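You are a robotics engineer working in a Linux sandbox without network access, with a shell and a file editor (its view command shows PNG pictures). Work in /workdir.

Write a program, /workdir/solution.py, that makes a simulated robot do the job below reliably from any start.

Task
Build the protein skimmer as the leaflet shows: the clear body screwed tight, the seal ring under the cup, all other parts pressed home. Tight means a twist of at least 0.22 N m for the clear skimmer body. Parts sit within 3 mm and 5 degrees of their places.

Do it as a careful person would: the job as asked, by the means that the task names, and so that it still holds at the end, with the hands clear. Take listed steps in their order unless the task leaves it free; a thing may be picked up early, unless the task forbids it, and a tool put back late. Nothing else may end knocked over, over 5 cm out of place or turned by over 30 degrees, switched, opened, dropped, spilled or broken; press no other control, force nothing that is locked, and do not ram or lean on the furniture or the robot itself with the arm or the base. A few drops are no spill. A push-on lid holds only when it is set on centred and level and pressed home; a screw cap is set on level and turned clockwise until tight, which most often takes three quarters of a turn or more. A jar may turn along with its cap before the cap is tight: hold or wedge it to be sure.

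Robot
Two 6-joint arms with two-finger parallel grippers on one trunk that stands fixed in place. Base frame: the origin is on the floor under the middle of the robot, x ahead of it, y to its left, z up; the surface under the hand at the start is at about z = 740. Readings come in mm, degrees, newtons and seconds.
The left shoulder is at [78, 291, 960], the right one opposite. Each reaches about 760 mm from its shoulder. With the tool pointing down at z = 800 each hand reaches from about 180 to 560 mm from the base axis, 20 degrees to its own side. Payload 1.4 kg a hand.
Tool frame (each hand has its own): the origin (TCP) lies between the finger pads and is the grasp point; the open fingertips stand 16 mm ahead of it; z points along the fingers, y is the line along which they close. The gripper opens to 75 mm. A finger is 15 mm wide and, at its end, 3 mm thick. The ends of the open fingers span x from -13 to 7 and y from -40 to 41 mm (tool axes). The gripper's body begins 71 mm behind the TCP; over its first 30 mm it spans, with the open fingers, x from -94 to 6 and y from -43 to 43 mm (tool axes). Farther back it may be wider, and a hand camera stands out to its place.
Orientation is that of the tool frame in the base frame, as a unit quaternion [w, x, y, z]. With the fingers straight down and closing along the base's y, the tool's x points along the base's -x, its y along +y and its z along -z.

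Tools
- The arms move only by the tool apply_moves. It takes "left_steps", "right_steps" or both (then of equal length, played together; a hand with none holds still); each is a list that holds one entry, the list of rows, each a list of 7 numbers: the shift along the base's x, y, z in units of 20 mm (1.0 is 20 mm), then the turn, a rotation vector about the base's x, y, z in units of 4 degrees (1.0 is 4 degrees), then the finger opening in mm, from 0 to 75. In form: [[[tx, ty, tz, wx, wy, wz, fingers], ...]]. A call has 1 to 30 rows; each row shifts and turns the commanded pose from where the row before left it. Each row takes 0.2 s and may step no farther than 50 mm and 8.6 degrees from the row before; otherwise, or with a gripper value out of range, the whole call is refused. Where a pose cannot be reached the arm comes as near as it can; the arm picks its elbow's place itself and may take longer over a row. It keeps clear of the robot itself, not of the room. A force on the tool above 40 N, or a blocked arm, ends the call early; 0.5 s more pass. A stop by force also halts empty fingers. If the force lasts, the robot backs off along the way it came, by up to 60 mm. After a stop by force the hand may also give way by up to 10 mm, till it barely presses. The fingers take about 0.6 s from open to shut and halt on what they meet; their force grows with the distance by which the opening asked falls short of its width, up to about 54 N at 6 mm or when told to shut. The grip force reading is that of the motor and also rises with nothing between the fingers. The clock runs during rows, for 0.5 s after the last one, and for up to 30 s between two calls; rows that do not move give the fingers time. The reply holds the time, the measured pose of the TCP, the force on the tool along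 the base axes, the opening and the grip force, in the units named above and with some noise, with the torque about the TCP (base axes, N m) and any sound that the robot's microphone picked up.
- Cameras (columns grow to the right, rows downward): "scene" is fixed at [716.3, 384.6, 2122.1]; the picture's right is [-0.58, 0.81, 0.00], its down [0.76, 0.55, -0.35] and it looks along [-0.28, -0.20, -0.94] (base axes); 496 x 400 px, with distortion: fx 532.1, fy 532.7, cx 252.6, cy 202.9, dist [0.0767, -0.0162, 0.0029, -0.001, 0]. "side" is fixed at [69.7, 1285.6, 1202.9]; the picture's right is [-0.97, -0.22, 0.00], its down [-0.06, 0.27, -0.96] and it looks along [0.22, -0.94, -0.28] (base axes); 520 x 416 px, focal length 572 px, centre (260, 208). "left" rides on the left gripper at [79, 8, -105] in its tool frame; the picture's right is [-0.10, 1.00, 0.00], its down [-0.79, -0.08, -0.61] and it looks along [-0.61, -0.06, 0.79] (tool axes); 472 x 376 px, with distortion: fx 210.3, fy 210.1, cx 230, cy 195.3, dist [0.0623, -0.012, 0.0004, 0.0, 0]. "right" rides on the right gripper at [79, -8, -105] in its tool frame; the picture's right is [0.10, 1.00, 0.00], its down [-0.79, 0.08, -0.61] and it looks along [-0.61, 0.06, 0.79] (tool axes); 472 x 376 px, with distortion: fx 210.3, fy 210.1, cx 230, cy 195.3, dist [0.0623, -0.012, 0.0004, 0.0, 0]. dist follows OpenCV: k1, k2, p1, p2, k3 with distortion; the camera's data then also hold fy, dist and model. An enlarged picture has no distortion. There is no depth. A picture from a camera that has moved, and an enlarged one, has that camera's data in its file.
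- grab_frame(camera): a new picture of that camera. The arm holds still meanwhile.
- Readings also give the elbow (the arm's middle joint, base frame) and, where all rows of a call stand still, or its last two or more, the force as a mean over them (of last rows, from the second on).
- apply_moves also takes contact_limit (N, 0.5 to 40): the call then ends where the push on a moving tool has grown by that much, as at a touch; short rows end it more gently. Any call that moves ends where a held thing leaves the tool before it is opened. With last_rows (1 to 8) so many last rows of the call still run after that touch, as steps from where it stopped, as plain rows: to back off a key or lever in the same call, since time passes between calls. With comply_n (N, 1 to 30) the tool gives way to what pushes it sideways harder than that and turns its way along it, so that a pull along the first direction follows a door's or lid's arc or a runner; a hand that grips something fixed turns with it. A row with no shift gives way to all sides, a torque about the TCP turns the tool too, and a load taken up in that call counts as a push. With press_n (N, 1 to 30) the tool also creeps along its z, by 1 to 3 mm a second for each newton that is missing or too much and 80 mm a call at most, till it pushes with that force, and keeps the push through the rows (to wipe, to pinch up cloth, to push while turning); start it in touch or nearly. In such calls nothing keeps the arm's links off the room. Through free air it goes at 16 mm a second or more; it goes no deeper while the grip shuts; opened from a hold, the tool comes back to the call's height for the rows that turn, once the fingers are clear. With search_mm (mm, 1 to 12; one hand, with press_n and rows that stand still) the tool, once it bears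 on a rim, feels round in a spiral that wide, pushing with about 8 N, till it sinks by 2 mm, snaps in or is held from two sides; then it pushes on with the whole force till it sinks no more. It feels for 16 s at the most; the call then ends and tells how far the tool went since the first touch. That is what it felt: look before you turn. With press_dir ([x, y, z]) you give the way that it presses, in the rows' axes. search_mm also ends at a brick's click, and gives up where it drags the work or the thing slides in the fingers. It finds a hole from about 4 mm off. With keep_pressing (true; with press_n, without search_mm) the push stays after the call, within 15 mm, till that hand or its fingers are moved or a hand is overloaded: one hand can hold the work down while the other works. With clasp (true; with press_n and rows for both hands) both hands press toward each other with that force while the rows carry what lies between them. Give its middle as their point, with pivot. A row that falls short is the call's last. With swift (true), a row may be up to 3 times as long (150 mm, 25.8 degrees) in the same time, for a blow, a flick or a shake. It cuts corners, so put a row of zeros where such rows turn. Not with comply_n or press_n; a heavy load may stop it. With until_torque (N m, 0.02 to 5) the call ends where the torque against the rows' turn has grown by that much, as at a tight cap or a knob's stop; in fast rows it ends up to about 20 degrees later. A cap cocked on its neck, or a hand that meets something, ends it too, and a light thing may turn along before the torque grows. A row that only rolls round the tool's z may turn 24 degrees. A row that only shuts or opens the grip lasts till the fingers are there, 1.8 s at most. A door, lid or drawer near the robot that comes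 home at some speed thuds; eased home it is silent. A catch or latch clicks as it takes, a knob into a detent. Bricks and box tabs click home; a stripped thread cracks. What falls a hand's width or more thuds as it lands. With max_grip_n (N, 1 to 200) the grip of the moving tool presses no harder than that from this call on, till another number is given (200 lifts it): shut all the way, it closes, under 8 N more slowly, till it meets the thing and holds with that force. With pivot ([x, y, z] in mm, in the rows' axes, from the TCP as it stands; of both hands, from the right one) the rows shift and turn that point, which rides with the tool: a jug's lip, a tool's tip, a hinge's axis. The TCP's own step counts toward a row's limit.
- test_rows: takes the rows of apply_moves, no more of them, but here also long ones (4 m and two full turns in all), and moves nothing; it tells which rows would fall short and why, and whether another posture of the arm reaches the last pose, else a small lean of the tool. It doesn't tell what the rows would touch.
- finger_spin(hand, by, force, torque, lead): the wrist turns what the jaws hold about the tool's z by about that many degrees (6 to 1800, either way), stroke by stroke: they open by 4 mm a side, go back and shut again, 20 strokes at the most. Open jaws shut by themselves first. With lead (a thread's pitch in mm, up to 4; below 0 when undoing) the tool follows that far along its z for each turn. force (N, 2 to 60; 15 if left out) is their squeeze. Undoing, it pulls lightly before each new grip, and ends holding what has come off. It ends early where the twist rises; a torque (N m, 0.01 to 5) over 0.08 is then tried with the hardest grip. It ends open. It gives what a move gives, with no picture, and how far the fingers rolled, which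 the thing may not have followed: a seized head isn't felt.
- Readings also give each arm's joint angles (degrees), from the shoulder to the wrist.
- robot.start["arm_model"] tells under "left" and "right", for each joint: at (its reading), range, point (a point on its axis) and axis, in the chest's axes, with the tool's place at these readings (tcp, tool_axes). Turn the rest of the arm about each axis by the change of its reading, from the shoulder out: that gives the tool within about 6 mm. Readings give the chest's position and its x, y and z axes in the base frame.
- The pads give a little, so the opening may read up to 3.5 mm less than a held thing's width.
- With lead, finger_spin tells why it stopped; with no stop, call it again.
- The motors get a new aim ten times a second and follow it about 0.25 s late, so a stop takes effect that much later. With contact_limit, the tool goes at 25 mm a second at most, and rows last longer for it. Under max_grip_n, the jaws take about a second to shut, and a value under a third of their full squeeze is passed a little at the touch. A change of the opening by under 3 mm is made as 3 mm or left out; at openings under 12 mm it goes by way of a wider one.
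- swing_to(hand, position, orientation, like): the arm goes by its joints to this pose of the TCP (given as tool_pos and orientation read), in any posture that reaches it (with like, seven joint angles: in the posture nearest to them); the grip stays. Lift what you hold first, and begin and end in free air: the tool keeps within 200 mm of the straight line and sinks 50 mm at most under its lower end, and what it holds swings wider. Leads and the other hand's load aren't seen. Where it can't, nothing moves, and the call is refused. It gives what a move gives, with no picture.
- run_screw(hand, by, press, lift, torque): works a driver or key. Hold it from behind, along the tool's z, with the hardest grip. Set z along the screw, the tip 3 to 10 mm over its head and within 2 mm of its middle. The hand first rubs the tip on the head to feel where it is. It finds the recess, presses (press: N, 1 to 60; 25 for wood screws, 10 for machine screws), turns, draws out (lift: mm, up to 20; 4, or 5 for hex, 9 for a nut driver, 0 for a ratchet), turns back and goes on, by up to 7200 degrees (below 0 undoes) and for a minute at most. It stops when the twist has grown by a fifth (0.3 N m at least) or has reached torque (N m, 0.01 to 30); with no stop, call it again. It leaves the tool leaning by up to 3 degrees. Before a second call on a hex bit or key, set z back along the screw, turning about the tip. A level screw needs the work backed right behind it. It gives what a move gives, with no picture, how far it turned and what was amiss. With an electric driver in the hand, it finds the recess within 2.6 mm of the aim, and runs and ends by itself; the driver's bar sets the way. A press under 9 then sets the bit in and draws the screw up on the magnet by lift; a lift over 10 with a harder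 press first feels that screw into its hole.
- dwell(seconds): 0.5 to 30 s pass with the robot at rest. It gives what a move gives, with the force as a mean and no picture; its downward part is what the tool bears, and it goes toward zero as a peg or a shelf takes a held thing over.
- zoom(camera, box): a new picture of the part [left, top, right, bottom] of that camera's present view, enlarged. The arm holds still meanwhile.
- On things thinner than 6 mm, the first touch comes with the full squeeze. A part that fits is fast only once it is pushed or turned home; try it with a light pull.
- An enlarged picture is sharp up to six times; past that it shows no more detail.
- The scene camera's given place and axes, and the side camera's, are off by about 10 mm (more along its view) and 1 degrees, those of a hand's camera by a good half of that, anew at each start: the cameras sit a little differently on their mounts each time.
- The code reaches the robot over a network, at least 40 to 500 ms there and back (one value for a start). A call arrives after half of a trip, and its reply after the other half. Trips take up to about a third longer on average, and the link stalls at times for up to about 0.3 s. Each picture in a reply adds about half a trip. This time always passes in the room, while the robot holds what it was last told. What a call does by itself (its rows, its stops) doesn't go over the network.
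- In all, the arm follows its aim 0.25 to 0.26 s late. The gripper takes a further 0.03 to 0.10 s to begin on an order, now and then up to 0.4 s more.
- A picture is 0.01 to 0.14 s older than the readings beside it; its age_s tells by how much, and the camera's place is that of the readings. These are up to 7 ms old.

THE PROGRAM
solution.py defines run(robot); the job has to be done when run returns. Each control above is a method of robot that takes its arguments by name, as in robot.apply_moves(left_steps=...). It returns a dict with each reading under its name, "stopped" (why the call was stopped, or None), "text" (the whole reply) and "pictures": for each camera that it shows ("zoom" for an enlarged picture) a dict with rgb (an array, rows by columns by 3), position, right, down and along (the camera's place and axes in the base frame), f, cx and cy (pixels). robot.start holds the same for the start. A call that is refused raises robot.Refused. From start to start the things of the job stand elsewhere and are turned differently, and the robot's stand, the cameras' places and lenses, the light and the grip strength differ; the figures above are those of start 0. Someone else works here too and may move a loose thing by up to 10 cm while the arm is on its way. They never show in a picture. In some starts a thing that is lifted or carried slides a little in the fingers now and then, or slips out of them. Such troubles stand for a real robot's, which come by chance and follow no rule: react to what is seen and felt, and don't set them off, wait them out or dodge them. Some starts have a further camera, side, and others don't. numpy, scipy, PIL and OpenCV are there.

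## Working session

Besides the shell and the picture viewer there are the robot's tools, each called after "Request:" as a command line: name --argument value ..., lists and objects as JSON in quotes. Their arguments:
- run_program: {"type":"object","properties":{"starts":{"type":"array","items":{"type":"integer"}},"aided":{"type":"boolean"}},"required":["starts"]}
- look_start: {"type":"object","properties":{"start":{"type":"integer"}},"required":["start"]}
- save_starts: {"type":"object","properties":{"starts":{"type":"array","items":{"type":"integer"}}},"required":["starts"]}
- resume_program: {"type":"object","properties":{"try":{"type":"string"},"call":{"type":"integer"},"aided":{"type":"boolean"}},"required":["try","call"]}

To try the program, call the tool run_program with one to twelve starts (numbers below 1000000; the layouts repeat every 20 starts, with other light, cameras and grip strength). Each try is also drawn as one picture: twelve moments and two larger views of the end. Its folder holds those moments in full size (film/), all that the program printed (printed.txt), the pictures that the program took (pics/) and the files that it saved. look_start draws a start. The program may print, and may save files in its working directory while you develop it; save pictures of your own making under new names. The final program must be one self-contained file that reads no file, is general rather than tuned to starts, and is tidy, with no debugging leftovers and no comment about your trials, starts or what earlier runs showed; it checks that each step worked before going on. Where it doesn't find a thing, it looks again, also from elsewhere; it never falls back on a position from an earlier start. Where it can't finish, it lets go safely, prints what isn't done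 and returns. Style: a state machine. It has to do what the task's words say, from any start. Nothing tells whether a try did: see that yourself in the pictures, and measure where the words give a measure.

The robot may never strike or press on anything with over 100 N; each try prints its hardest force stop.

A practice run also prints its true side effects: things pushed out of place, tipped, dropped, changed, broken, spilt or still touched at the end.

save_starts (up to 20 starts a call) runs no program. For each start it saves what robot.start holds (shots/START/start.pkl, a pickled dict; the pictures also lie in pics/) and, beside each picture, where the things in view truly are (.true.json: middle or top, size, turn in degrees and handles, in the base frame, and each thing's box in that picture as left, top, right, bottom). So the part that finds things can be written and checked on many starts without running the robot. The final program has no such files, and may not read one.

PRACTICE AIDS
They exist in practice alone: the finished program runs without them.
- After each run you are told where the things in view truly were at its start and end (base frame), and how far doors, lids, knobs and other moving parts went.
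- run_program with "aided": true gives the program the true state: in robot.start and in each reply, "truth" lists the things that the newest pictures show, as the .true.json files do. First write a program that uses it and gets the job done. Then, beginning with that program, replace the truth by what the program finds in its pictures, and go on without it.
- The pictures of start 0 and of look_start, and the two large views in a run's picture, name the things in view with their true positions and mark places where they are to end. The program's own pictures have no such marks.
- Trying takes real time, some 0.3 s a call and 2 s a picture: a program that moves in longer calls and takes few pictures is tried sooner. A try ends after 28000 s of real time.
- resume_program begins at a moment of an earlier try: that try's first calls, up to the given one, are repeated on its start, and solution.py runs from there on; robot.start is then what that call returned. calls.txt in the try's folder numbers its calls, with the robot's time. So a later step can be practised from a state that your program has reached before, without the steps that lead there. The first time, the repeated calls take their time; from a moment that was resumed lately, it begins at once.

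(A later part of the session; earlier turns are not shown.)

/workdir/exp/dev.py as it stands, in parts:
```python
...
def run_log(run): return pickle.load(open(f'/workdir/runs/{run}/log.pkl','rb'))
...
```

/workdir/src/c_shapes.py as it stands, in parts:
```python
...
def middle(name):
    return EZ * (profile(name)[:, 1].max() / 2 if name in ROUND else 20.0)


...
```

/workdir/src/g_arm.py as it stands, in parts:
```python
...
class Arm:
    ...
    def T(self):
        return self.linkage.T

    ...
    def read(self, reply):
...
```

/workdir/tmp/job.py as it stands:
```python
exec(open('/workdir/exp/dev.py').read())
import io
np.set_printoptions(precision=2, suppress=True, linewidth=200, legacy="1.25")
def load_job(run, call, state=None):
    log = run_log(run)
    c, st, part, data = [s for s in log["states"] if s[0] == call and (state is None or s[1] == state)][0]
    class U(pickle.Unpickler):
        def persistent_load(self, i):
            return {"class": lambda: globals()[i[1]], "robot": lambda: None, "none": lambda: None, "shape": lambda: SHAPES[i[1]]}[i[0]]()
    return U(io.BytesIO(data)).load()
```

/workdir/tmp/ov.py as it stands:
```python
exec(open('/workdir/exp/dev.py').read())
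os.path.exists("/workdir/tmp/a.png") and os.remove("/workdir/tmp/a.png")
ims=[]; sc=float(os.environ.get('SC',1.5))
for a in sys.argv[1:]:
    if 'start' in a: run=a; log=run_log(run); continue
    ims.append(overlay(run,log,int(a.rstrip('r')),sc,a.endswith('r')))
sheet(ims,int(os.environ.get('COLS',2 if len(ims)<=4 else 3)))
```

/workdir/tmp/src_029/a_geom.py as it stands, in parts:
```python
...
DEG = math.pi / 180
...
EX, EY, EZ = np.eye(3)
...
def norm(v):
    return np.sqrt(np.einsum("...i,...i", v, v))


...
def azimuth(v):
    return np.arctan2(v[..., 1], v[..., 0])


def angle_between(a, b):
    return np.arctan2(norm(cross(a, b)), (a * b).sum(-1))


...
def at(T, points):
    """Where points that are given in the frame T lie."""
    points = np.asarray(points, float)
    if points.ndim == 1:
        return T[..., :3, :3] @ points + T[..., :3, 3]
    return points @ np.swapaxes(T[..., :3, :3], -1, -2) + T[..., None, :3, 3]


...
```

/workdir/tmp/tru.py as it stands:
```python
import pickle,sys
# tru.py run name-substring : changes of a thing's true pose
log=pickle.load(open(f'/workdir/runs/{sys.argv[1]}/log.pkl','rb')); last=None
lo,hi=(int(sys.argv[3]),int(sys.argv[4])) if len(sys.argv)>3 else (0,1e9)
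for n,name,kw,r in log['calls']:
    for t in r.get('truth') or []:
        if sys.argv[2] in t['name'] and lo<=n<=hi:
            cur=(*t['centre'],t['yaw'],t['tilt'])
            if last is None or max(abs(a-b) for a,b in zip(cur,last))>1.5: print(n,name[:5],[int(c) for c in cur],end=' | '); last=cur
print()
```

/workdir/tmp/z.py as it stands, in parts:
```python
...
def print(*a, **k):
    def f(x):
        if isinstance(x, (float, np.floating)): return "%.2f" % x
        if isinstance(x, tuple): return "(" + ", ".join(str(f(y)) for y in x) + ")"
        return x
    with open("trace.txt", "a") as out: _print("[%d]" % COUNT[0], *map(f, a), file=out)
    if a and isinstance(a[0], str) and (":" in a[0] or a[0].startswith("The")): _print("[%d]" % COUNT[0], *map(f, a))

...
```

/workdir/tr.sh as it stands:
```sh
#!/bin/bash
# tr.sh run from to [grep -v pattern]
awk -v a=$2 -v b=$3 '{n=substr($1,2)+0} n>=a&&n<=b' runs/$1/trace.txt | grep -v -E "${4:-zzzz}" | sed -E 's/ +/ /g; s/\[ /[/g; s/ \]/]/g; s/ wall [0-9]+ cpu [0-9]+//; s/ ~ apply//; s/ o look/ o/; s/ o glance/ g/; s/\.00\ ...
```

```bash
cd /workdir && export OMP_NUM_THREADS=1 && SC=1 python3 tmp/ov.py 033_start12 595 595r && cp tmp/a.png tmp/b.png && SC=1 python3 tmp/ov.py 033_start5 380 380r && python3 -c "
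import cv2,numpy as np
a=cv2.imread('tmp/a.png');b=cv2.imread('tmp/b.png');w=max(a.shape[1],b.shape[1])
p=lambda i:cv2.copyMakeBorder(i,0,0,0,w-i.shape[1],0)
cv2.imwrite('tmp/a.png',np.vstack([p(b),p(a)]))"; cat src/d_vision.py
```

```text
# ------------------------------------------------------------------ pictures and edge fitting

# Colours as multiples of the table's red, green and blue.
COLOURS = np.array([(1, 1, 1), (1, 1, 1), (2.35, 1.7, 1.25), (2.1, 0.36, 0.26), (0.45, 0.33, 0.25),
                    (0.85, 0.68, 0.56), (2.2, 1.3, 0.65), (0.35, 0.62, 1.05), (1.2, 1.12, 1.03),
                    (1.28, 1.17, 1.1), (0.5, 0.37, 0.28)])
FAINT = (UNKNOWN, BLUE_TOP, CLEAR, MILKY)
DARK = 0.1  # what is darker drowns in grain
COLOUR_SPREAD = 0.15 + 0.02 * np.eye(3)  # of a step in colour: shade upsets its lightness far more than its hue
LIGHTNESS = unit(vec(1, 0.6, 0.3))


def shaded(colour, up):
    """The look of faces whose normals point upward by so much."""
    depth = np.where(np.isin(colour, FAINT), 0.1, 0.32)
    return COLOURS[colour] * (1 - depth * (1 - np.maximum(up, -0.4)))[:, None]


def table_colour(rgb):
    """The usual colour of the bluish pixels."""
    pixels = cv2.blur(rgb, (5, 5))[::4, ::4].reshape(-1, 3).astype(float) + 1
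    blueness = pixels[:, 2] / pixels[:, 0]
    usable = (pixels[:, 2] > 35) & (pixels[:, 2] < 1.7 * pixels[:, 1])
    chosen = usable & (blueness > 0.85 * np.percentile(blueness[usable], 90)) if usable.any() else ~usable
    return np.median(pixels[chosen], 0)


class View:
    """A picture as from a pinhole camera at pose T, in multiples of the table's colour."""

    def __init__(self, picture, table=None):
        rgb = np.ascontiguousarray(picture["rgb"])
        self.f, self.centre = picture["f"], vec(picture["cx"], picture["cy"])
        if picture.get("dist") is not None:
            K = np.array([[self.f, 0, self.centre[0]], [0, self.f, self.centre[1]], [0, 0, 1]])
            lens = K.copy()
            lens[1, 1] = picture.get("fy", self.f)
            maps = cv2.initUndistortRectifyMap(lens, np.asarray(picture["dist"], float), None, K,
                                               rgb.shape[1::-1], cv2.CV_32FC1)
            rgb = cv2.remap(rgb, *maps, cv2.INTER_LINEAR, borderMode=cv2.BORDER_REPLICATE)
        u, _, v = np.linalg.svd(np.column_stack([picture["right"], picture["down"], picture["along"]]))
        self.T = pose(picture["position"], u @ v)
        self.rgb = rgb
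        self.size = vec(*rgb.shape[1::-1])
        self.table = table_colour(rgb) if table is None else table
        self.image = (rgb / self.table).astype(np.float32)
        self.blurred = {}

    @property
    def origin(self):
        return self.T[:3, 3]

    def project(self, points):
        p = at(inv(self.T), points)
        return self.centre + self.f * p[..., :2] / np.maximum(p[..., 2:], 1.0)

    def rays(self, pixels):
        p = (np.asarray(pixels, float) - self.centre) / self.f
        return unit(np.concatenate([p, np.ones_like(p[..., :1])], -1)) @ self.T[:3, :3].T

    def on_level(self, pixels, z):
        rays = self.rays(pixels)
        return self.origin + rays * (z - self.origin[2]) / np.minimum(rays[..., 2:], -1e-3)

    def shows(self, pixels, margin=2):
        return ((pixels >= margin) & (pixels <= self.size - 1 - margin)).all(-1)

    def sample(self, pixels, blur):
        if blur not in self.blurred:
            self.blurred[blur] = cv2.GaussianBlur(self.image, (0, 0), blur)
        return cv2.remap(self.blurred[blur], pixels.astype(np.float32), None, cv2.INTER_LINEAR,
                         borderMode=cv2.BORDER_REPLICATE)


class Outline:
    """The edges of one thing that a view should show, and the change of colour across each."""

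    def __init__(self, view, thing, world, spacing=5.0, side=1.5):
        self.view, self.thing = view, thing
        eye = view.origin
        spacing *= norm(thing.origin - eye) / view.f
        parts = [(at(T, p), t @ T[:3, :3].T, np.full(len(p), solid.colour))
                 for solid in thing.shape if solid.fitted for T in [thing.T @ solid.place]
                 for p, t in solid.edges(at(inv(T), eye), spacing)]
        points, tangents, colours = (np.concatenate(c) for c in zip(*parts))
        pixels = view.project(points)
        along = view.project(points + tangents * 0.1) - pixels
        distance = np.linalg.norm(points - eye, axis=1)
        keep = view.shows(pixels) & (np.linalg.norm(along, axis=1) * distance > 0.025 * view.f)
        keep[keep] = cast(world, eye, view.rays(pixels[keep]))[0] > distance[keep] - 0.6
        points, pixels, colours = points[keep], pixels[keep], colours[keep]
        normals = unit(along[keep])[:, ::-1] * vec(-1, 1)
        (_, c0, up0), (_, c1, up1) = (cast(world, eye, view.rays(pixels + s * normals)) for s in (-side, side))
        a, b = shaded(c0, up0), shaded(c1, up1)
        change = (b - a) / ((a + b) / 2 + DARK)
        unknown = (c0 == UNKNOWN) | (c1 == UNKNOWN) | (c0 == CLEAR) | (c1 == CLEAR)
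        faint = np.isin(c0, FAINT) & np.isin(c1, FAINT)
        probe = np.where(faint[:, None], np.sign(change[:, :1]) * LIGHTNESS, change @ np.linalg.inv(COLOUR_SPREAD))
        contrast = (probe * change).sum(1) / np.maximum(norm(change), 1.0)
        clear = colours == CLEAR
        keep = ((c0 == colours) | (c1 == colours)) & (faint | ~clear) & (norm(change) > 0.12)
        keep &= ((c0 != FINGER) & (c1 != FINGER)) | (colours == FINGER)
        self.local, self.normals = at(inv(thing.T), points[keep]), normals[keep]
        self.probe = probe[keep] / contrast[keep, None]
        pale = ((c0 == WHITE) | (c1 == WHITE)) & (c0 != BLUE_TOP) & (c1 != BLUE_TOP)
        self.leniency = np.select([unknown | (c0 == c1), pale], [0.8, 0.4], 0.0)[keep]
        self.trust = np.select([clear, c0 == c1, unknown], [0.3, 0.4, 0.7], 1.0)[keep]

    def __len__(self):
        return len(self.local)

    def points(self):
        return at(self.thing.T, self.local)

    def pixels(self):
        return self.view.project(self.points())

    def steps(self, pixels, blur, evenly=False):
        """How much of the expected step in colour shows at these pixels (one row for each edge point), and
        how much of any step. Steps count against the colour on the spot, or `evenly` against a row's mean."""
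        across = self.normals[:, None] * blur
        a, b = self.view.sample(pixels - across, blur), self.view.sample(pixels + across, blur)
        level = (a + b) / 2 + DARK
        step = (b - a) / (0.55 * (level.mean(1, keepdims=True) if evenly else level))
        return (step * self.probe[:, None]).sum(2), norm(step) / 0.45

    def scores(self, shifts, blur):
        """How well the outline suits the picture when moved by each of these shifts (0 to 1)."""
        if len(self) < 8:
            return np.zeros(len(shifts))
        expected, any_step = self.steps(self.pixels()[:, None] + shifts, blur)
        steps = np.maximum(expected / 0.8, np.minimum(any_step, 1) * (self.leniency[:, None] ** 2))
        return self.trust @ np.minimum(steps, 1) / self.trust.sum()

    def search(self, reach):
        """Finds up to three edges in the picture across from each edge point."""
        pixels = self.pixels()
        offsets = np.arange(-reach - 1, reach + 1.5)
        line = pixels[:, None] + offsets[:, None] * self.normals[:, None]
        along = self.normals[:, None, ::-1] * vec(1.5, -1.5)
        expected, any_step = np.mean([self.steps(line + k * along, 0.9, True) for k in (-1, 0, 1)], 0)
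        steps = np.maximum(expected, any_step * self.leniency[:, None])
        before, middle, after = steps[:, :-2], steps[:, 1:-1], steps[:, 2:]
        strength = np.maximum(np.minimum(expected, 1), np.minimum(any_step, 1) * self.leniency[:, None])[:, 1:-1]
        peaks = np.where((middle > before) & (middle >= after) & (strength > 0.15), strength, 0)
        where = offsets[1:-1] + 0.5 * (before - after) / np.minimum(before - 2 * middle + after, -1e-6)
        best = np.argsort(-peaks * np.exp(-0.5 * (offsets[1:-1] / reach) ** 2), 1)[:, :3]
        self.strength = np.take_along_axis(peaks, best, 1)
        self.found = np.take_along_axis(where, best, 1) + (pixels * self.normals).sum(1)[:, None]

    def misfit(self, slack):
        """Each point's distance from its likeliest edge, and the weight that this deserves."""
        misses = self.found - (self.pixels() * self.normals).sum(1)[:, None]
        weights = self.strength / (1 + (misses / slack) ** 2) ** 2
        best = weights.argmax(1)[:, None]
        return np.take_along_axis(misses, best, 1)[:, 0], np.take_along_axis(weights, best, 1)[:, 0] * self.trust

    def slopes(self, pivot):
        """Change of each point's place along its normal, in pixels, for a twist of the thing about a pivot."""
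        points = self.points()
        p = at(inv(self.view.T), points)
        depth = np.c_[self.normals, -(self.normals * p[:, :2]).sum(1) / p[:, 2]]
        shift = (depth * self.view.f / p[:, 2:]) @ self.view.T[:3, :3].T
        return np.c_[shift, cross(points - pivot, shift)]

    def support(self):
        """The share of the outline that has an edge right on it."""
        if len(self) < 8:
            return 0.0
        misses = self.found - (self.pixels() * self.normals).sum(1)[:, None]
        slack = max(1.3, 0.4 * self.view.f / norm(self.points().mean(0) - self.view.origin))
        met = (np.minimum(self.strength / 0.45, 1) * (np.abs(misses) < slack)).max(1)
        return float(np.average(met, weights=self.trust ** 2))


def spreads(shift, turn, axes=np.eye(3)):
    """The six twists, as columns, that stand for one standard deviation along and about some axes."""
    return np.kron(np.eye(2), axes) * np.r_[np.broadcast_to(shift, 3), np.broadcast_to(turn, 3)]


class Fit:
    """Moves a thing till its outline lies on a picture's edges; `basis` holds the twists that come cheap."""

    def __init__(self, view, thing, others, basis, pivot, start=np.zeros(6), reaches=(8, 4, 3)):
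        ghost = Thing(thing.shape, twisted(thing.T, basis @ start, pivot))
        used, H = start.copy(), np.eye(6)
        for reach in reaches:
            outline = Outline(view, ghost, [ghost] + others)
            if len(outline) < 8:
                break
            outline.search(reach)
            for slack in np.geomspace(reach * 0.7, max(0.9, reach * 0.2), 5):
                misses, weights = outline.misfit(slack)
                J = outline.slopes(pivot + basis[:3] @ used) @ basis
                weights = weights / (1.5 * max(1.0, slack / 2)) ** 2
                H = np.eye(6) + J.T @ (J * weights[:, None])
                used += np.linalg.solve(H, J.T @ (misses * weights) - used)
                ghost.T = twisted(thing.T, basis @ used, pivot)
        self.T, self.twist, self.surprise = ghost.T, basis @ used, float(used @ used)
        self.covariance = basis @ np.linalg.solve(H, basis.T)
        self.support, self.count = outline.support(), len(outline)


def best_shifts(view, things, others, reach, count=1):
    """The shifts in pixels, up to `reach`, that lay the things' outlines best on the picture."""
    stride = max(1, math.ceil(reach / 14))
    blur = max(0.9, 0.7 * stride)
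    grid = np.arange(-math.ceil(reach / stride), math.ceil(reach / stride) + 1) * float(stride)
    shifts = np.stack(np.meshgrid(grid, grid), -1).reshape(-1, 2)
    outlines = [Outline(view, thing, things + others, spacing=8, side=max(1.5, blur)) for thing in things]
    scores = sum(o.scores(shifts, blur) * len(o) for o in outlines)
    scores = (scores * (1 - 0.15 * (shifts ** 2).sum(1) / reach ** 2)).reshape(len(grid), -1).astype(np.float32)
    peaks = np.where(scores >= cv2.dilate(scores, np.ones((5, 5))), scores, -1).ravel()
    order = np.argsort(-peaks)[:count]
    return shifts[order[peaks[order] >= min(0.6 * peaks.max(), peaks.max())]]


def attempts(view, thing, others, outline, basis, pivot):
    """Fits of a thing from several starts: slid across the picture, and also turned if its turn is in much doubt."""
    slide = (view.project(pivot + 0.01 * basis[:3].T) - view.project(pivot)).T / 0.01
    unslide = np.linalg.pinv(slide)
    far = min(3.5 * np.linalg.norm(slide, 2), 150.0)
    warps = outline.slopes(pivot) @ basis @ (np.eye(6) - unslide @ slide)
    warp = np.percentile(norm(warps), 75)
    reach = int(np.clip(2 * warp + far / 12 + 1, 3, 20))
    for start in np.outer((0, -1, 1, -2, 2) if warp > 8 else 0, np.linalg.svd(warps, full_matrices=False)[2][0]):
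        ghost = Thing(thing.shape, twisted(thing.T, basis @ start, pivot))
        for shift in best_shifts(view, [ghost], others, far, 3) if far > 2.5 else np.zeros((1, 2)):
            yield Fit(view, thing, others, basis, pivot, start + unslide @ shift, (reach, max(3, reach // 2), 3))
```

View /workdir/tmp/a.png

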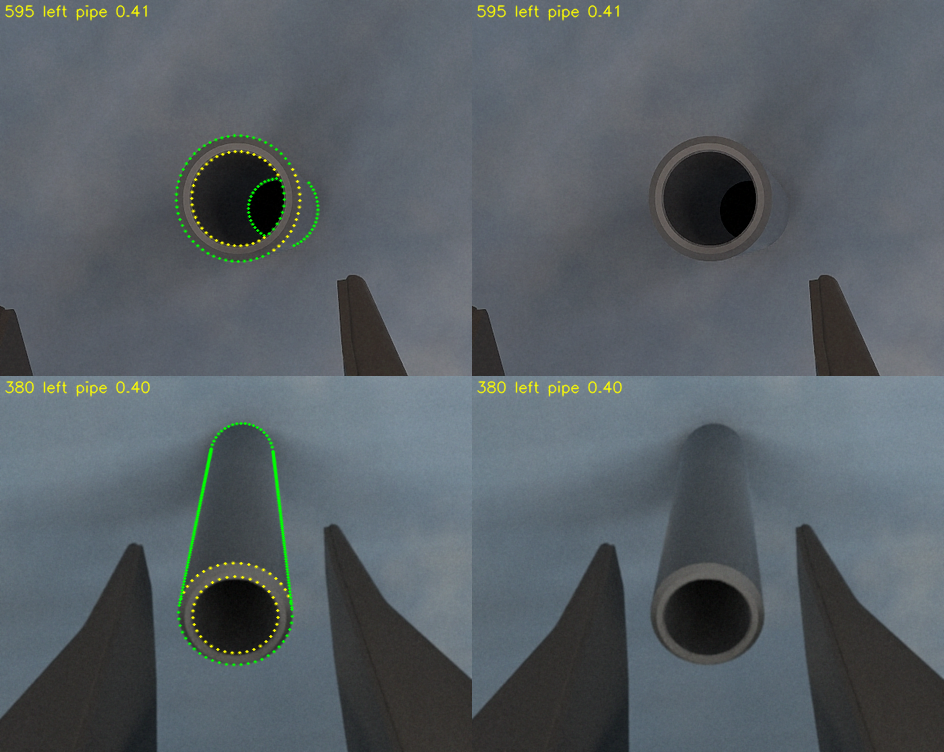

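```bash
cd /workdir && export OMP_NUM_THREADS=1 && cat tmp/ov.py | head -30; cat > tmp/t1.py <<'E'
exec(open('/workdir/tmp/job.py').read())
NAMES={'skimmer base':'base','black seal ring':'ring','red bubble plate':'plate','clear skimmer body':'body','collection cup':'cup','red cup lid':'lid','grey drain pipe':'pipe','red level knob':'knob','blue air tube':'tube','white air muffler':'muffler','skimmer parts holder':'holder'}
rows=[]
for run in sorted(glob.glob('/workdir/runs/03[0-3]*')+glob.glob('/workdir/runs/029*')):
    run=os.path.basename(run); log=run_log(run); truth={}; T={}
    for c,name,kw,rep in log['calls']:
        for t in rep.get('truth') or []:
            if t['name'] in NAMES: truth[NAMES[t['name']]]=(c,t)
        T[c]=dict(truth)
    for s in log['sights']:
        if s['part'] not in NAMES.values() or s['group'] or s['call'] not in T or s['part'] not in T[s['call']]: continue
        c,t=T[s['call']][s['part']]
        if s['call']-c>1: continue
        m=at(s['T'],middle(s['part'])); err=norm((m-np.array(t['centre']))[:2])
        rows.append((run[:3]+run[9:],s['call'],s['cam'],s['part'],s['support'],s['surprise'],s['count'],err))
pickle.dump(rows,open('/workdir/tmp/rows.pkl','wb'))
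R=[r for r in rows if r[6]>30]
print(len(R))
for lo,hi in ((0,.1),(.1,.2),(.2,.25),(.25,.3),(.3,.35),(.35,.42),(.42,.5),(.5,.6),(.6,1.1)):
    sel=[r for r in R if lo<=r[4]<hi]
    print(lo,hi,'near',collections.Counter(r[3] for r in sel if r[7]<25).most_common(),'far',[(r[0],r[1],r[2][0],r[3],round(r[5])) for r in sel if r[7]>=25][:6],sum(r[7]>=25 for r in sel))
E
python3 tmp/t1.py
```

```text
exec(open('/workdir/exp/dev.py').read())
os.path.exists("/workdir/tmp/a.png") and os.remove("/workdir/tmp/a.png")
ims=[]; sc=float(os.environ.get('SC',1.5))
for a in sys.argv[1:]:
    if 'start' in a: run=a; log=run_log(run); continue
    ims.append(overlay(run,log,int(a.rstrip('r')),sc,a.endswith('r')))
sheet(ims,int(os.environ.get('COLS',2 if len(ims)<=4 else 3)))
10247
0 0.1 near [('holder', 5), ('tube', 1), ('body', 1), ('base', 1)] far [('0290', 550, 'r', 'muffler', 0), ('0290', 557, 's', 'muffler', 0), ('0290', 567, 's', 'muffler', 0), ('02919', 342, 's', 'holder', 0), ('03315', 148, 'r', 'body', 0), ('03315', 157, 's', 'body', 7)] 10
0.1 0.2 near [('holder', 2), ('tube', 2), ('base', 2), ('ring', 1)] far [('0307', 370, 's', 'cup', 16), ('03312', 417, 'r', 'cup', 1)] 2
0.2 0.25 near [('base', 2), ('ring', 1), ('holder', 1)] far [('03312', 428, 's', 'cup', 1), ('03312', 440, 's', 'cup', 2), ('03316', 386, 's', 'lid', 0)] 3
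0.25 0.3 near [('base', 2), ('body', 2), ('ring', 1)] far [('0319', 311, 'r', 'body', 1)] 1
0.3 0.35 near [('ring', 2), ('tube', 1), ('body', 1), ('base', 1)] far [] 0
0.35 0.42 near [('pipe', 17), ('tube', 5), ('muffler', 5), ('base', 4), ('plate', 3), ('cup', 3), ('ring', 2), ('lid', 1), ('body', 1)] far [('0309', 208, 's', 'body', 6), ('0319', 252, 's', 'body', 6), ('0319', 302, 's', 'body', 6), ('0319', 335, 's', 'body', 6), ('03312', 451, 'l', 'cup', 10), ('03315', 172, 's', 'body', 3)] 7
0.42 0.5 near [('pipe', 20), ('base', 17), ('ring', 11), ('tube', 10), ('cup', 6), ('plate', 4), ('body', 2), ('lid', 1), ('holder', 1)] far [] 0
0.5 0.6 near [('base', 61), ('ring', 46), ('pipe', 43), ('cup', 37), ('tube', 34), ('body', 24), ('muffler', 10), ('plate', 10), ('holder', 6), ('lid', 1)] far [] 0
0.6 1.1 near [('base', 2258), ('body', 1725), ('cup', 843), ('muffler', 776), ('lid', 707), ('ring', 684), ('pipe', 657), ('plate', 637), ('tube', 621), ('knob', 533), ('holder', 369)] far [] 0
```

```bash
cd /workdir && export OMP_NUM_THREADS=1 && ./tr.sh 033_start18 300 318 'o (scene|left|right)|g right' | cut -c1-150; python3 tmp/tru.py 033_start18 holder 295 320; for r in 11 12; do a=$(grep "== release ring" runs/033_start$r/trace.txt | head -1 | sed -E 's/^\[([0-9]+)\].*/\1/'); echo "--- $r $a"; ./tr.sh 033_start$r $((a-3)) $((a+2)) | cut -c1-150; python3 tmp/tru.py 033_start$r "seal" $((a-3)) $((a+90)); grep "== tamp" runs/033_start$r/trace.txt | cut -c1-40; done
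```

```text
[300] r 14 [475.2 -385.8 879.2] F [5.2 -0.8 0.6] M [-0.02 0.04 -0.07] w 74.90 0.10 
[301] g right holder 0.52/1/111/3.4; tube 0.96/0/50/0.1; cup 0.99/11/86/3.5; muffler!hidden 0.40/8/23/2.9; 
[302] o right cup 0.95/9/325/2.0
[303] r 1 [479.6 -387.3 847.4] F [0.1 1.1 2.1] M [-0.04 0.09 -0.07] w 74.90 0 
[304] o right cup 0.98/0/318/0.6
[305] r 8 [478 -383.7 823.2] F [0.6 0 2] M [0.01 -0.01 -0.01] w 74.90 0.10 
[306] r 8 [476.7 -380.7 818.5] F [-0.9 0 0.7] M [0.06 -0.04 -0.04] w 74.90 0.10 
[307] o right cup 0.98/1/319/0.9
[308] r 7 [477.6 -381.8 799.9] F [-3.8 1.2 1.7] M [0.05 0.08 -0.04] w 74.90 0.10 
[308] == close_in cup right [528.34 -153.46 0.21]
[309] r 8 [477.2 -380.4 794.6] F [-1.8 0.1 1] M [0.06 0.01 -0.04] w 74.90 0 
[310] r 8 [477.2 -381.4 793.8] F [-0.2 0.8 1] M [0.03 0 0] w 74.90 0.10 
[311] o right cup 0.97/1/315/0.7
[311] truth [476, -379, 771] 0 21 [740, 802] base [409, 143, 773] 0 0
[311] == grasp cup right [528.34 -153.47 0.21]
[312] r 2 [477.3 -382.5 793.3] F [2.7 0.9 1.5] M [0.02 -0.04 0] w 57.60 57 
[313] r 8 [475.2 -382.4 829.7] F [0.7 0 -0.9] M [0.04 -0.01 -0.04] w 57.60 57.10 
[314] o right fingers 0.96/0/94/0.2; cup 0.99/0/113/0.4
[314] truth [474, -379, 806] 1 21 [775, 838] base [409, 143, 773] 0 0
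[314] == set_down cup right [527.59 -117.08 0.74]
[315] r 21 [347 30 833.3] F [-4.2 -5.5 -0.2] M [0.05 0 0.05] w 57.60 56.50 
[316] o right fingers 0.96/0/94/0.2; cup 0.96/0/113/0.1
[317] g right base 0.69/1/118/2.3; body 0.98/1/23/1.9; cup 0.97/0/107/0.1; holder!missing 0.22/1/33/1.9; lid 0.93/0/66/0.5; ring 0.66/1/21/0.5; 
[318] o scene holder!missing 0.08/0/318/1.1
[318] set_down: the holder is not where it was
[318] truth [350, 25, 808] 0 47 [777, 839] base [409, 143, 773] 0 0
[318] == recover cup right [132.58 -117.74 0.24]
295 zoom [546, -237, 754, -108, 0] | 
--- 11 329
[326] r 8 [309.5 55.1 934.4] F [0.5 0.6 -0.5] M [-0.04 0.04 0] w 4.20 57.10  m [0.88 25.12 0.24]
[327] r 8 [309.9 56.1 931.7] F [3.4 3.5 0.2] M [-0.03 0.03 0.02] w 4.20 56.70  m [0.32 22.35 0.18]
[328] o right base 0.97/0/102/0.3; body 0.86/0/149/0.2; ring 0.86/0/554/0.1
[329] o left body 0.88/1/241/0.5; ring 0.78/1/340/0.5
[329] truth [328, 44, 915] 1 -29 [913, 918] base [328, 44, 773] 89 0
[329] == release ring right [0.45 22.43 0.32]
[330] r 2 [310.3 55.8 931.4] F [0.2 -0.4 -0.1] M [-0.02 0.03 0.01] w 21.20 0  m [0.45 22.43 0.32]
[331] r 8 [306.2 45.5 975.7] F [-0.2 -1.1 -1.9] M [0 0 -0.06] w 21.20 0.10  m [0.45 22.43 0.32]
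326 apply [328, 43, 918, -28, 1] | 327 apply [328, 44, 915, -29, 1] | 330 apply [328, 44, 904, -35, 16] | 395 apply [327, 44, 893, -39, 0] | 
[346] == tamp body left wall 701 cpu 62 
[374] == tamp body left wall 732 cpu 63 
[394] == tamp body left wall 755 cpu 64 
--- 12 356
[353] o right body 0.86/0/256/0.4; ring 0.81/2/581/0.7
[354] l 8 [443.2 126.8 931.5] F [0.4 0.7 1.3] M [0.03 0.06 -0.04] w 4.40 51  m [0.26 23.63 0.41]
[355] o left body 0.82/1/159/0.3; ring 0.89/0/496/0.4
[356] o right body 0.85/0/248/0.4; ring 0.81/2/572/0.9
[356] truth [437, 109, 917] 1 -105 [914, 919] base [437, 108, 773] 61 0
[356] == release ring left [0.51 23.71 0.38]
[357] l 2 [442.9 126.4 931.6] F [0.1 -0.3 2.2] M [0 0.01 -0.02] w 21.40 0.10  m [0.51 23.71 0.38]
[358] l 8 [433.5 131.4 975] F [-0.3 0.1 -1.7] M [-0.02 -0.05 -0.02] w 21.40 0.10  m [0.51 23.71 0.38]
353 zoom [435, 108, 914, -105, 1] | 354 apply [437, 109, 917, -105, 1] | 357 apply [437, 109, 904, -105, 14] | 399 apply [436, 108, 893, -108, 0] | 
[375] == tamp body left wall 718 cpu 66 
[398] == tamp body left wall 746 cpu 67 
```

```bash
cd /workdir && export OMP_NUM_THREADS=1 && for a in 346 374; do ./tr.sh 033_start11 $a $((a+8)) 'o (scene|left|right)|g right|truth' | cut -c1-130; done; ./tr.sh 033_start12 375 383 'o (scene|left|right)|g right|truth' | cut -c1-130; cat > tmp/t1.py <<'E'
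exec(open('/workdir/tmp/job.py').read())
for run,c in (('033_start11',346),('033_start11',374),('033_start11',394),('033_start12',375),('033_start12',398),('030_start4',266),('030_start8',382),('030_start10',340),('029_start0',307)):
    job=load_job(run,c,'tamp'); r=job.parts['ring']; b=job.parts['body']
    print(run,c,'tilt %.0f az %.0f'%(r.slant,azimuth(r.axis)/DEG),'off',(r.origin-b.origin).round(1),'jaws az %.0f'%(azimuth(job.arm.T[:3,1])/DEG),'lean %.0f'%(angle_between(job.arm.T[:3,2],-EZ)/DEG))
E
python3 tmp/t1.py; SC=1 python3 tmp/ov.py 033_start11 336 336r 357 357r
```

```text
[346] o left body 0.76/0/110/0.4
[346] == tamp body left [0.08 0.02 0.19]
[347] l 2 [327.6 41.1 898.1] F [-0.3 1.5 0.1] M [-0.01 0.11 0.04] w 48.60 9.70  m [0.02 11.32 16.1]
[348] l 2 [327.3 40.8 898] F [0.1 2 0.3] M [0.04 -0.02 0.02] w 59.50 0  m [0.02 11.32 16.1]
[349] l 10 [327.9 39.7 938.8] F [0.1 0.4 -1.5] M [-0.03 -0.02 0] w 59.50 0  m [0.02 11.32 16.1]
[350] l 8 [327.8 40.2 935.9] F [2.2 -1.8 0.7] M [0.03 -0.01 -0.05] w 59.50 0.10  m [0.02 11.32 16.1]
[351] l 8 [328.9 41.3 937.8] F [-0.4 -0.7 0.2] M [0.02 -0.03 0.04] w 59.50 0  m [0.02 11.32 16.1]
[352] l 8 [328.4 43 934.6] F [0.5 -1.2 0.1] M [0.03 0.02 -0.02] w 59.50 0  m [0.02 11.32 16.1]
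[353] l 2 [328.1 42.8 934.6] F [1 -0.2 1.7] M [0.03 -0.01 -0.03] w 35.60 0  m [0.02 11.32 16.1]
[354] l 7 [327.9 43.4 928.7] F [1.5 -0.9 4.6] M [-0.02 0.04 -0.04] w 35.60 0.10  m [0.02 11.32 16.1]
[374] o left body 0.79/0/119/0.2
[374] == tamp body left [0.06 0.01 0.18]
[375] l 2 [326.4 42.3 899.7] F [-1.7 2.7 0.4] M [0.01 0.1 -0.02] w 48.50 10.40  m [0.29 11.71 17.14]
[376] l 2 [326.1 42 899.7] F [-1.6 2.2 0.4] M [0 -0.05 -0.05] w 60.50 0.10  m [0.29 11.71 17.14]
[377] l 10 [327.6 39.7 939.5] F [-0.4 0.5 -1.8] M [-0.02 -0.01 0.01] w 60.50 0.10  m [0.29 11.71 17.14]
[378] l 8 [327.2 41.5 935.5] F [0.8 0.3 0.9] M [0 -0.01 -0.02] w 60.50 0.10  m [0.29 11.71 17.14]
[379] l 2 [327.3 41.4 935.1] F [0.4 1 0.9] M [0.02 0.03 -0.03] w 36.50 0  m [0.29 11.71 17.14]
[380] l 8 [327.4 41.2 928.8] F [1.4 -2 3.1] M [0.01 0.08 0.01] w 36.50 0.10  m [0.29 11.71 17.14]
[381] l 2 [326.4 41.1 938.6] F [-2.5 2.5 -0.8] M [-0.03 -0.06 0] w 36.50 0  m [0.29 11.71 17.14]
[381] == release ring left [0.29 11.71 17.14]
[382] l 2 [326.6 40.9 938.6] F [-1.4 0.3 0] M [-0.05 -0.02 0.01] w 66.60 0  m [0.29 11.71 17.14]
[375] o left body 0.86/0/132/0.4
[375] == tamp body left [0.09 0.08 0.03]
[376] l 2 [436.9 106.6 899] F [-1.7 0.1 0.1] M [0.13 -0.02 0] w 47.30 3.60  m [0.19 11.45 13.64]
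[377] l 2 [436.5 106.6 896.8] F [1.2 -1.1 1.3] M [0.06 0.02 0] w 60.20 0  m [0.19 11.45 13.64]
[378] l 10 [435.9 107.6 934.8] F [3.5 -2.4 0] M [0.05 0 0.04] w 60.20 0  m [0.19 11.45 13.64]
[379] l 8 [437.7 106.5 934.1] F [1.4 -1.3 -0.3] M [-0.03 0 -0.02] w 60.20 0  m [0.19 11.45 13.64]
[380] l 2 [437.8 105.9 933.3] F [1.2 -0.8 0.3] M [-0.03 0.01 -0.01] w 36.40 0.10  m [0.19 11.45 13.64]
[381] l 7 [436.9 105.7 929.1] F [0.2 1.6 2.5] M [-0.01 0.08 -0.03] w 36.40 0  m [0.19 11.45 13.64]
[382] l 2 [434.7 105.6 934.7] F [-7.5 3.8 -2.8] M [0.01 -0.06 0.05] w 36.40 0  m [0.19 11.45 13.64]
[382] == release ring left [0.19 11.45 13.64]
[383] l 2 [434.5 105.5 934.9] F [-4.4 1.3 -1.6] M [0.03 -0.04 0.03] w 66.30 0  m [0.19 11.45 13.64]
033_start11 346 tilt 16 az 5 off [ -0.2  -0.8 128.3] jaws az 13 lean 0
033_start11 374 tilt 17 az 4 off [ -0.4  -0.9 128.7] jaws az 12 lean 0
033_start11 394 tilt 17 az 3 off [ -0.4  -0.9 128.1] jaws az 56 lean 0
033_start12 375 tilt 14 az 70 off [ -0.1  -0.1 128.5] jaws az 76 lean 10
033_start12 398 tilt 14 az 69 off [  0.1  -0.3 128.1] jaws az 62 lean 10
030_start4 266 tilt 25 az 119 off [  0.2   0.3 128.2] jaws az 123 lean 0
030_start8 382 tilt 20 az 138 off [ -0.4   0.6 127.7] jaws az 14 lean 10
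030_start10 340 tilt 15 az -123 off [  0.8  -0.2 127.3] jaws az 51 lean 1
029_start0 307 tilt 15 az -26 off [  0.    0.5 127.4] jaws az -31 lean 0Traceback (most recent call last):
  File "/workdir/tmp/ov.py", line 6, in <module>
    ims.append(overlay(run,log,int(a.rstrip('r')),sc,a.endswith('r')))
               ~~~~~~~^^^^^^^^^^^^^^^^^^^^^^^^^^^^^^^^^^^^^^^^^^^^^^^
  File "<string>", line 96, in overlay
  File "<string>", line 91, in load_view
  File "<string>", line 81, in load_picture
IndexError: list index out of range
```

View /workdir/tmp/a.png

```text
The path /workdir/tmp/a.png does not exist. Please provide a valid path.
```

```bash
cd /workdir && export OMP_NUM_THREADS=1 && python3 tmp/tru.py 033_start18 holder 200 296; for r in 11 14 19; do for a in $(grep "== feel" runs/033_start$r/trace.txt | sed -E 's/^\[([0-9]+)\].*/\1/'); do echo "--- $r $a"; ./tr.sh 033_start$r $((a-3)) $((a+5)) 'o (scene|left|right)' | cut -c1-200; done; done
```

```text
200 apply [553, -238, 754, -111, 0] | 262 apply [550, -237, 754, -110, 0] | 264 apply [546, -237, 754, -108, 0] | 
--- 11 673
[670] r 8 [325.3 -21.3 929.4] F [-0.3 -1 0.3] M [-0.04 0.02 0.04] w 25 57.60  m [0.73 16.84 0.28]
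[671] o right base 0.90/0/145/0.7; tube 0.68/0/85/0.2; muffler 0.99/0/236/0.2
[672] o left tube 0.84/1/79/0.4; muffler 0.93/0/77/0.5
[672] truth [326, -23, 914] 0 105 [893, 935] base [328, 44, 773] 89 0
[672] == press muffler right [0.55 17.17 0.13]
[673] r 12 [325.2 -19.8 923.8] F [4.2 0.4 9.3] M [-0.17 0.04 0] w 25 57  m [1.51 11.57 0.49]
[673] truth [326, -21, 909] 1 105 [887, 930] base [328, 44, 773] 89 0
[673] == feel muffler right [1.51 11.57 0.49]
[674] r 1 [325.3 -22 924.2] F [-2.6 -3 0.1] M [0.02 -0.02 0.05] w 25 57  m [1.06 12 0.13]
[675] r 3 [329.8 -23.4 912.5] F [0.1 0.2 10.8] M [-0.09 0.03 -0.03] w 25 57  m [3.67 0.34 2.02]
[676] ~ swing r 0 [326.8 -22.3 914.7] F [0 0.4 -1.7] M [-0.02 0.04 0.01] w 25 56.70  m [0.26 2.51 2.41]
[676] truth [327, -23, 899] 2 106 [877, 920] base [328, 44, 773] 89 0
[676] == press muffler right [0.02 2.51 2.54]
[677] r 6 [326.1 -20.1 914.2] F [2.5 1.7 0.6] M [0.02 0.05 0] w 25 57.40  m [0.96 1.97 0.35]
[678] r 4 [327.2 -22.4 912.9] F [-0.9 -0.1 4.9] M [0.04 0.04 0.04] w 25 56.80  m [2.24 0.71 0.56]
--- 14 343
[340] r 8 [380.9 -73 990.1] F [2.4 1.5 1.7] M [-0.02 0.07 -0.03] w 12.30 56.70  m [0.61 11.71 0.32]
[341] o right cup 0.99/1/185/0.6; lid 0.96/1/295/0.2
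[342] o left cup 0.78/4/234/1.9; lid 0.89/6/249/0.5
[342] truth [380, -73, 975] 0 -55 [962, 988] base [379, -73, 773] 118 0
[342] == press lid right [0.65 12.04 0.43]
[343] r 9 [381.3 -73.2 983.9] F [2.5 1.3 4.1] M [0.02 0.01 0.01] w 12.30 55.80  m [1.1 5.87 0.58]
[343] truth [379, -71, 969] 1 -55 [955, 982] base [379, -73, 773] 118 0
[343] == feel lid right [1.1 5.87 0.58]
[344] r 1 [381 -74.6 981.6] F [-2.6 -2.2 -1.2] M [-0.03 0.04 0.01] w 12.30 55.60  m [1.55 3.54 0.41]
[345] r 3 [380.7 -73.7 978.7] F [-1.2 -0.5 -2.5] M [0.09 -0.06 0] w 12.30 55.90 stopped in row 3 (right hand): it sank and bears again, or is held fro {'heard': 'snap'}  m [0.83 0.67 0.63]
[346] ~ swing r 0 [381 -74.1 978.8] F [2.5 1.6 3.4] M [0.05 0.01 -0.01] w 12.30 56  m [1.33 0.77 0.63]
[346] truth [379, -73, 964] 0 -56 [950, 977] base [379, -73, 773] 118 0
[346] == press lid right [0.4 0.82 0.53]
[347] r 2 [381.4 -74.5 978.4] F [0.7 2.4 5] M [-0.21 -0.1 -0.03] w 12.30 55.70  m [0.73 0.42 0.09]
[348] r 1 [381.4 -74.4 978.3] F [0.4 0.5 4.3] M [-0.21 -0.1 -0.02] w 12.30 56  m [0.66 0.32 0.09]
[348] truth [379, -73, 964] 0 -56 [950, 977] base [379, -73, 773] 118 0
[348] == release lid right [0.66 0.32 0.09]
--- 19 407
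[404] l 8 [366 -46.3 996.2] F [2.6 -2.1 1] M [-0.04 0.03 -0.06] w 12.10 58  m [0.6 10.02 0.15]
[405] o left cup 0.76/2/177/1.0; lid 0.93/1/293/0.2
[406] o right cup 0.72/2/223/1.3; lid 0.82/6/251/0.7
[406] truth [374, -35, 972] 0 -14 [958, 985] base [375, -35, 773] 89 0
[406] == press lid left [0.82 8.89 0.4]
[407] l 6 [367.1 -45.6 992.6] F [1 -1.6 1.5] M [-0.02 0.06 0] w 12.10 58  m [0.65 5.02 0.67]
[407] truth [374, -35, 968] 1 -14 [955, 982] base [375, -35, 773] 89 0
[407] == feel lid left [0.65 5.02 0.67]
[408] l 1 [365.5 -44.1 993.1] F [-3.4 3.9 -2.5] M [-0.05 -0.02 0] w 12.10 58.50  m [2.14 5.76 0.2]
[409] l 3 [365.2 -46 987.4] F [-0.9 1.8 -1.2] M [-0.03 0.15 -0.05] w 12.40 57.70 stopped in row 3 (left hand): it sank and bears again, or is held from {'heard': 'snap'}  m [0.56 -0.24 1.89]
[410] ~ swing l 0 [365.2 -45.9 987.7] F [-1.7 2.6 -2.7] M [-0.18 0.12 -0.08] w 12.40 58.30  m [0.62 0.05 1.77]
[410] truth [374, -35, 964] 0 -11 [950, 977] base [375, -35, 773] 89 0
[410] == press lid left [0.14 0.02 1.88]
[411] l 4 [368.5 -46.5 987.7] F [-4.1 4.3 -2.7] M [-0.33 -0.3 0.07] w 12.40 58.20  m [2.54 0.22 0.67]
[412] l 1 [368.6 -46.3 987.6] F [-4 3.7 -4.4] M [-0.3 -0.23 0.05] w 12.40 57.70  m [2.52 0.15 0.54]
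[412] truth [376, -36, 964] 1 -11 [951, 978] base [375, -35, 774] 89 0
[412] == release lid left [2.52 0.15 0.54]
--- 19 511
[508] l 8 [362.9 29 921.7] F [-0.2 0.2 1.2] M [0.02 0.06 0.01] w 26.80 57.80  m [0.33 19.89 0.14]
[509] o left pipe 0.91/1/91/0.7; knob 0.86/0/153/0.6
[510] o right pipe 0.91/1/123/0.9; knob 0.91/2/99/1.6
[510] truth [375, 34, 899] 0 -82 [886, 913] base [374, -35, 773] 89 0
[510] == press knob left [0.27 19.79 0.15]
[511] l 14 [363.3 28.6 915.2] F [-2.1 3.9 11.1] M [0.22 0.21 0] w 26.80 57.80  m [0.8 13.23 0.79]
[511] truth [376, 33, 894] 1 -82 [880, 908] base [374, -35, 773] 89 0
[511] == feel knob left [0.8 13.23 0.79]
[512] l 1 [363 29.9 919.1] F [-0.3 1.2 0.8] M [0.03 0.09 -0.02] w 26.80 57.70  m [1.33 17.27 0.28]
[513] l 3 [364 29.9 903] F [0.2 -0.4 -2.5] M [0.02 -0.2 0.08] w 26.80 57.70 stopped in row 3 (left hand): it sank and bears again, or is held from {'heard': 'snap'}  m [1.01 1.14 0.84]
[514] ~ swing l 0 [363.7 29.1 903.2] F [-3.6 3.2 -3.5] M [0.01 -0.22 0.03] w 26.80 58.20  m [0.36 1.35 0.68]
[514] truth [376, 34, 881] 1 -83 [867, 895] base [375, -35, 773] 89 0
[514] == press knob left [0.05 1.34 0.72]
[515] l 2 [362.9 28.3 902.6] F [-1.7 2.4 4.4] M [0.17 0.03 -0.04] w 26.80 57.70  m [0.74 0.79 0.36]
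[516] l 1 [363.3 28.7 903.9] F [1.6 -0.9 -1.8] M [-0.02 0.03 0.05] w 26.80 58.20  m [0.07 2.1 0.37]
[516] truth [376, 33, 881] 0 -83 [867, 894] base [375, -35, 773] 89 0
[516] == release knob left [0.07 2.1 0.37]
```

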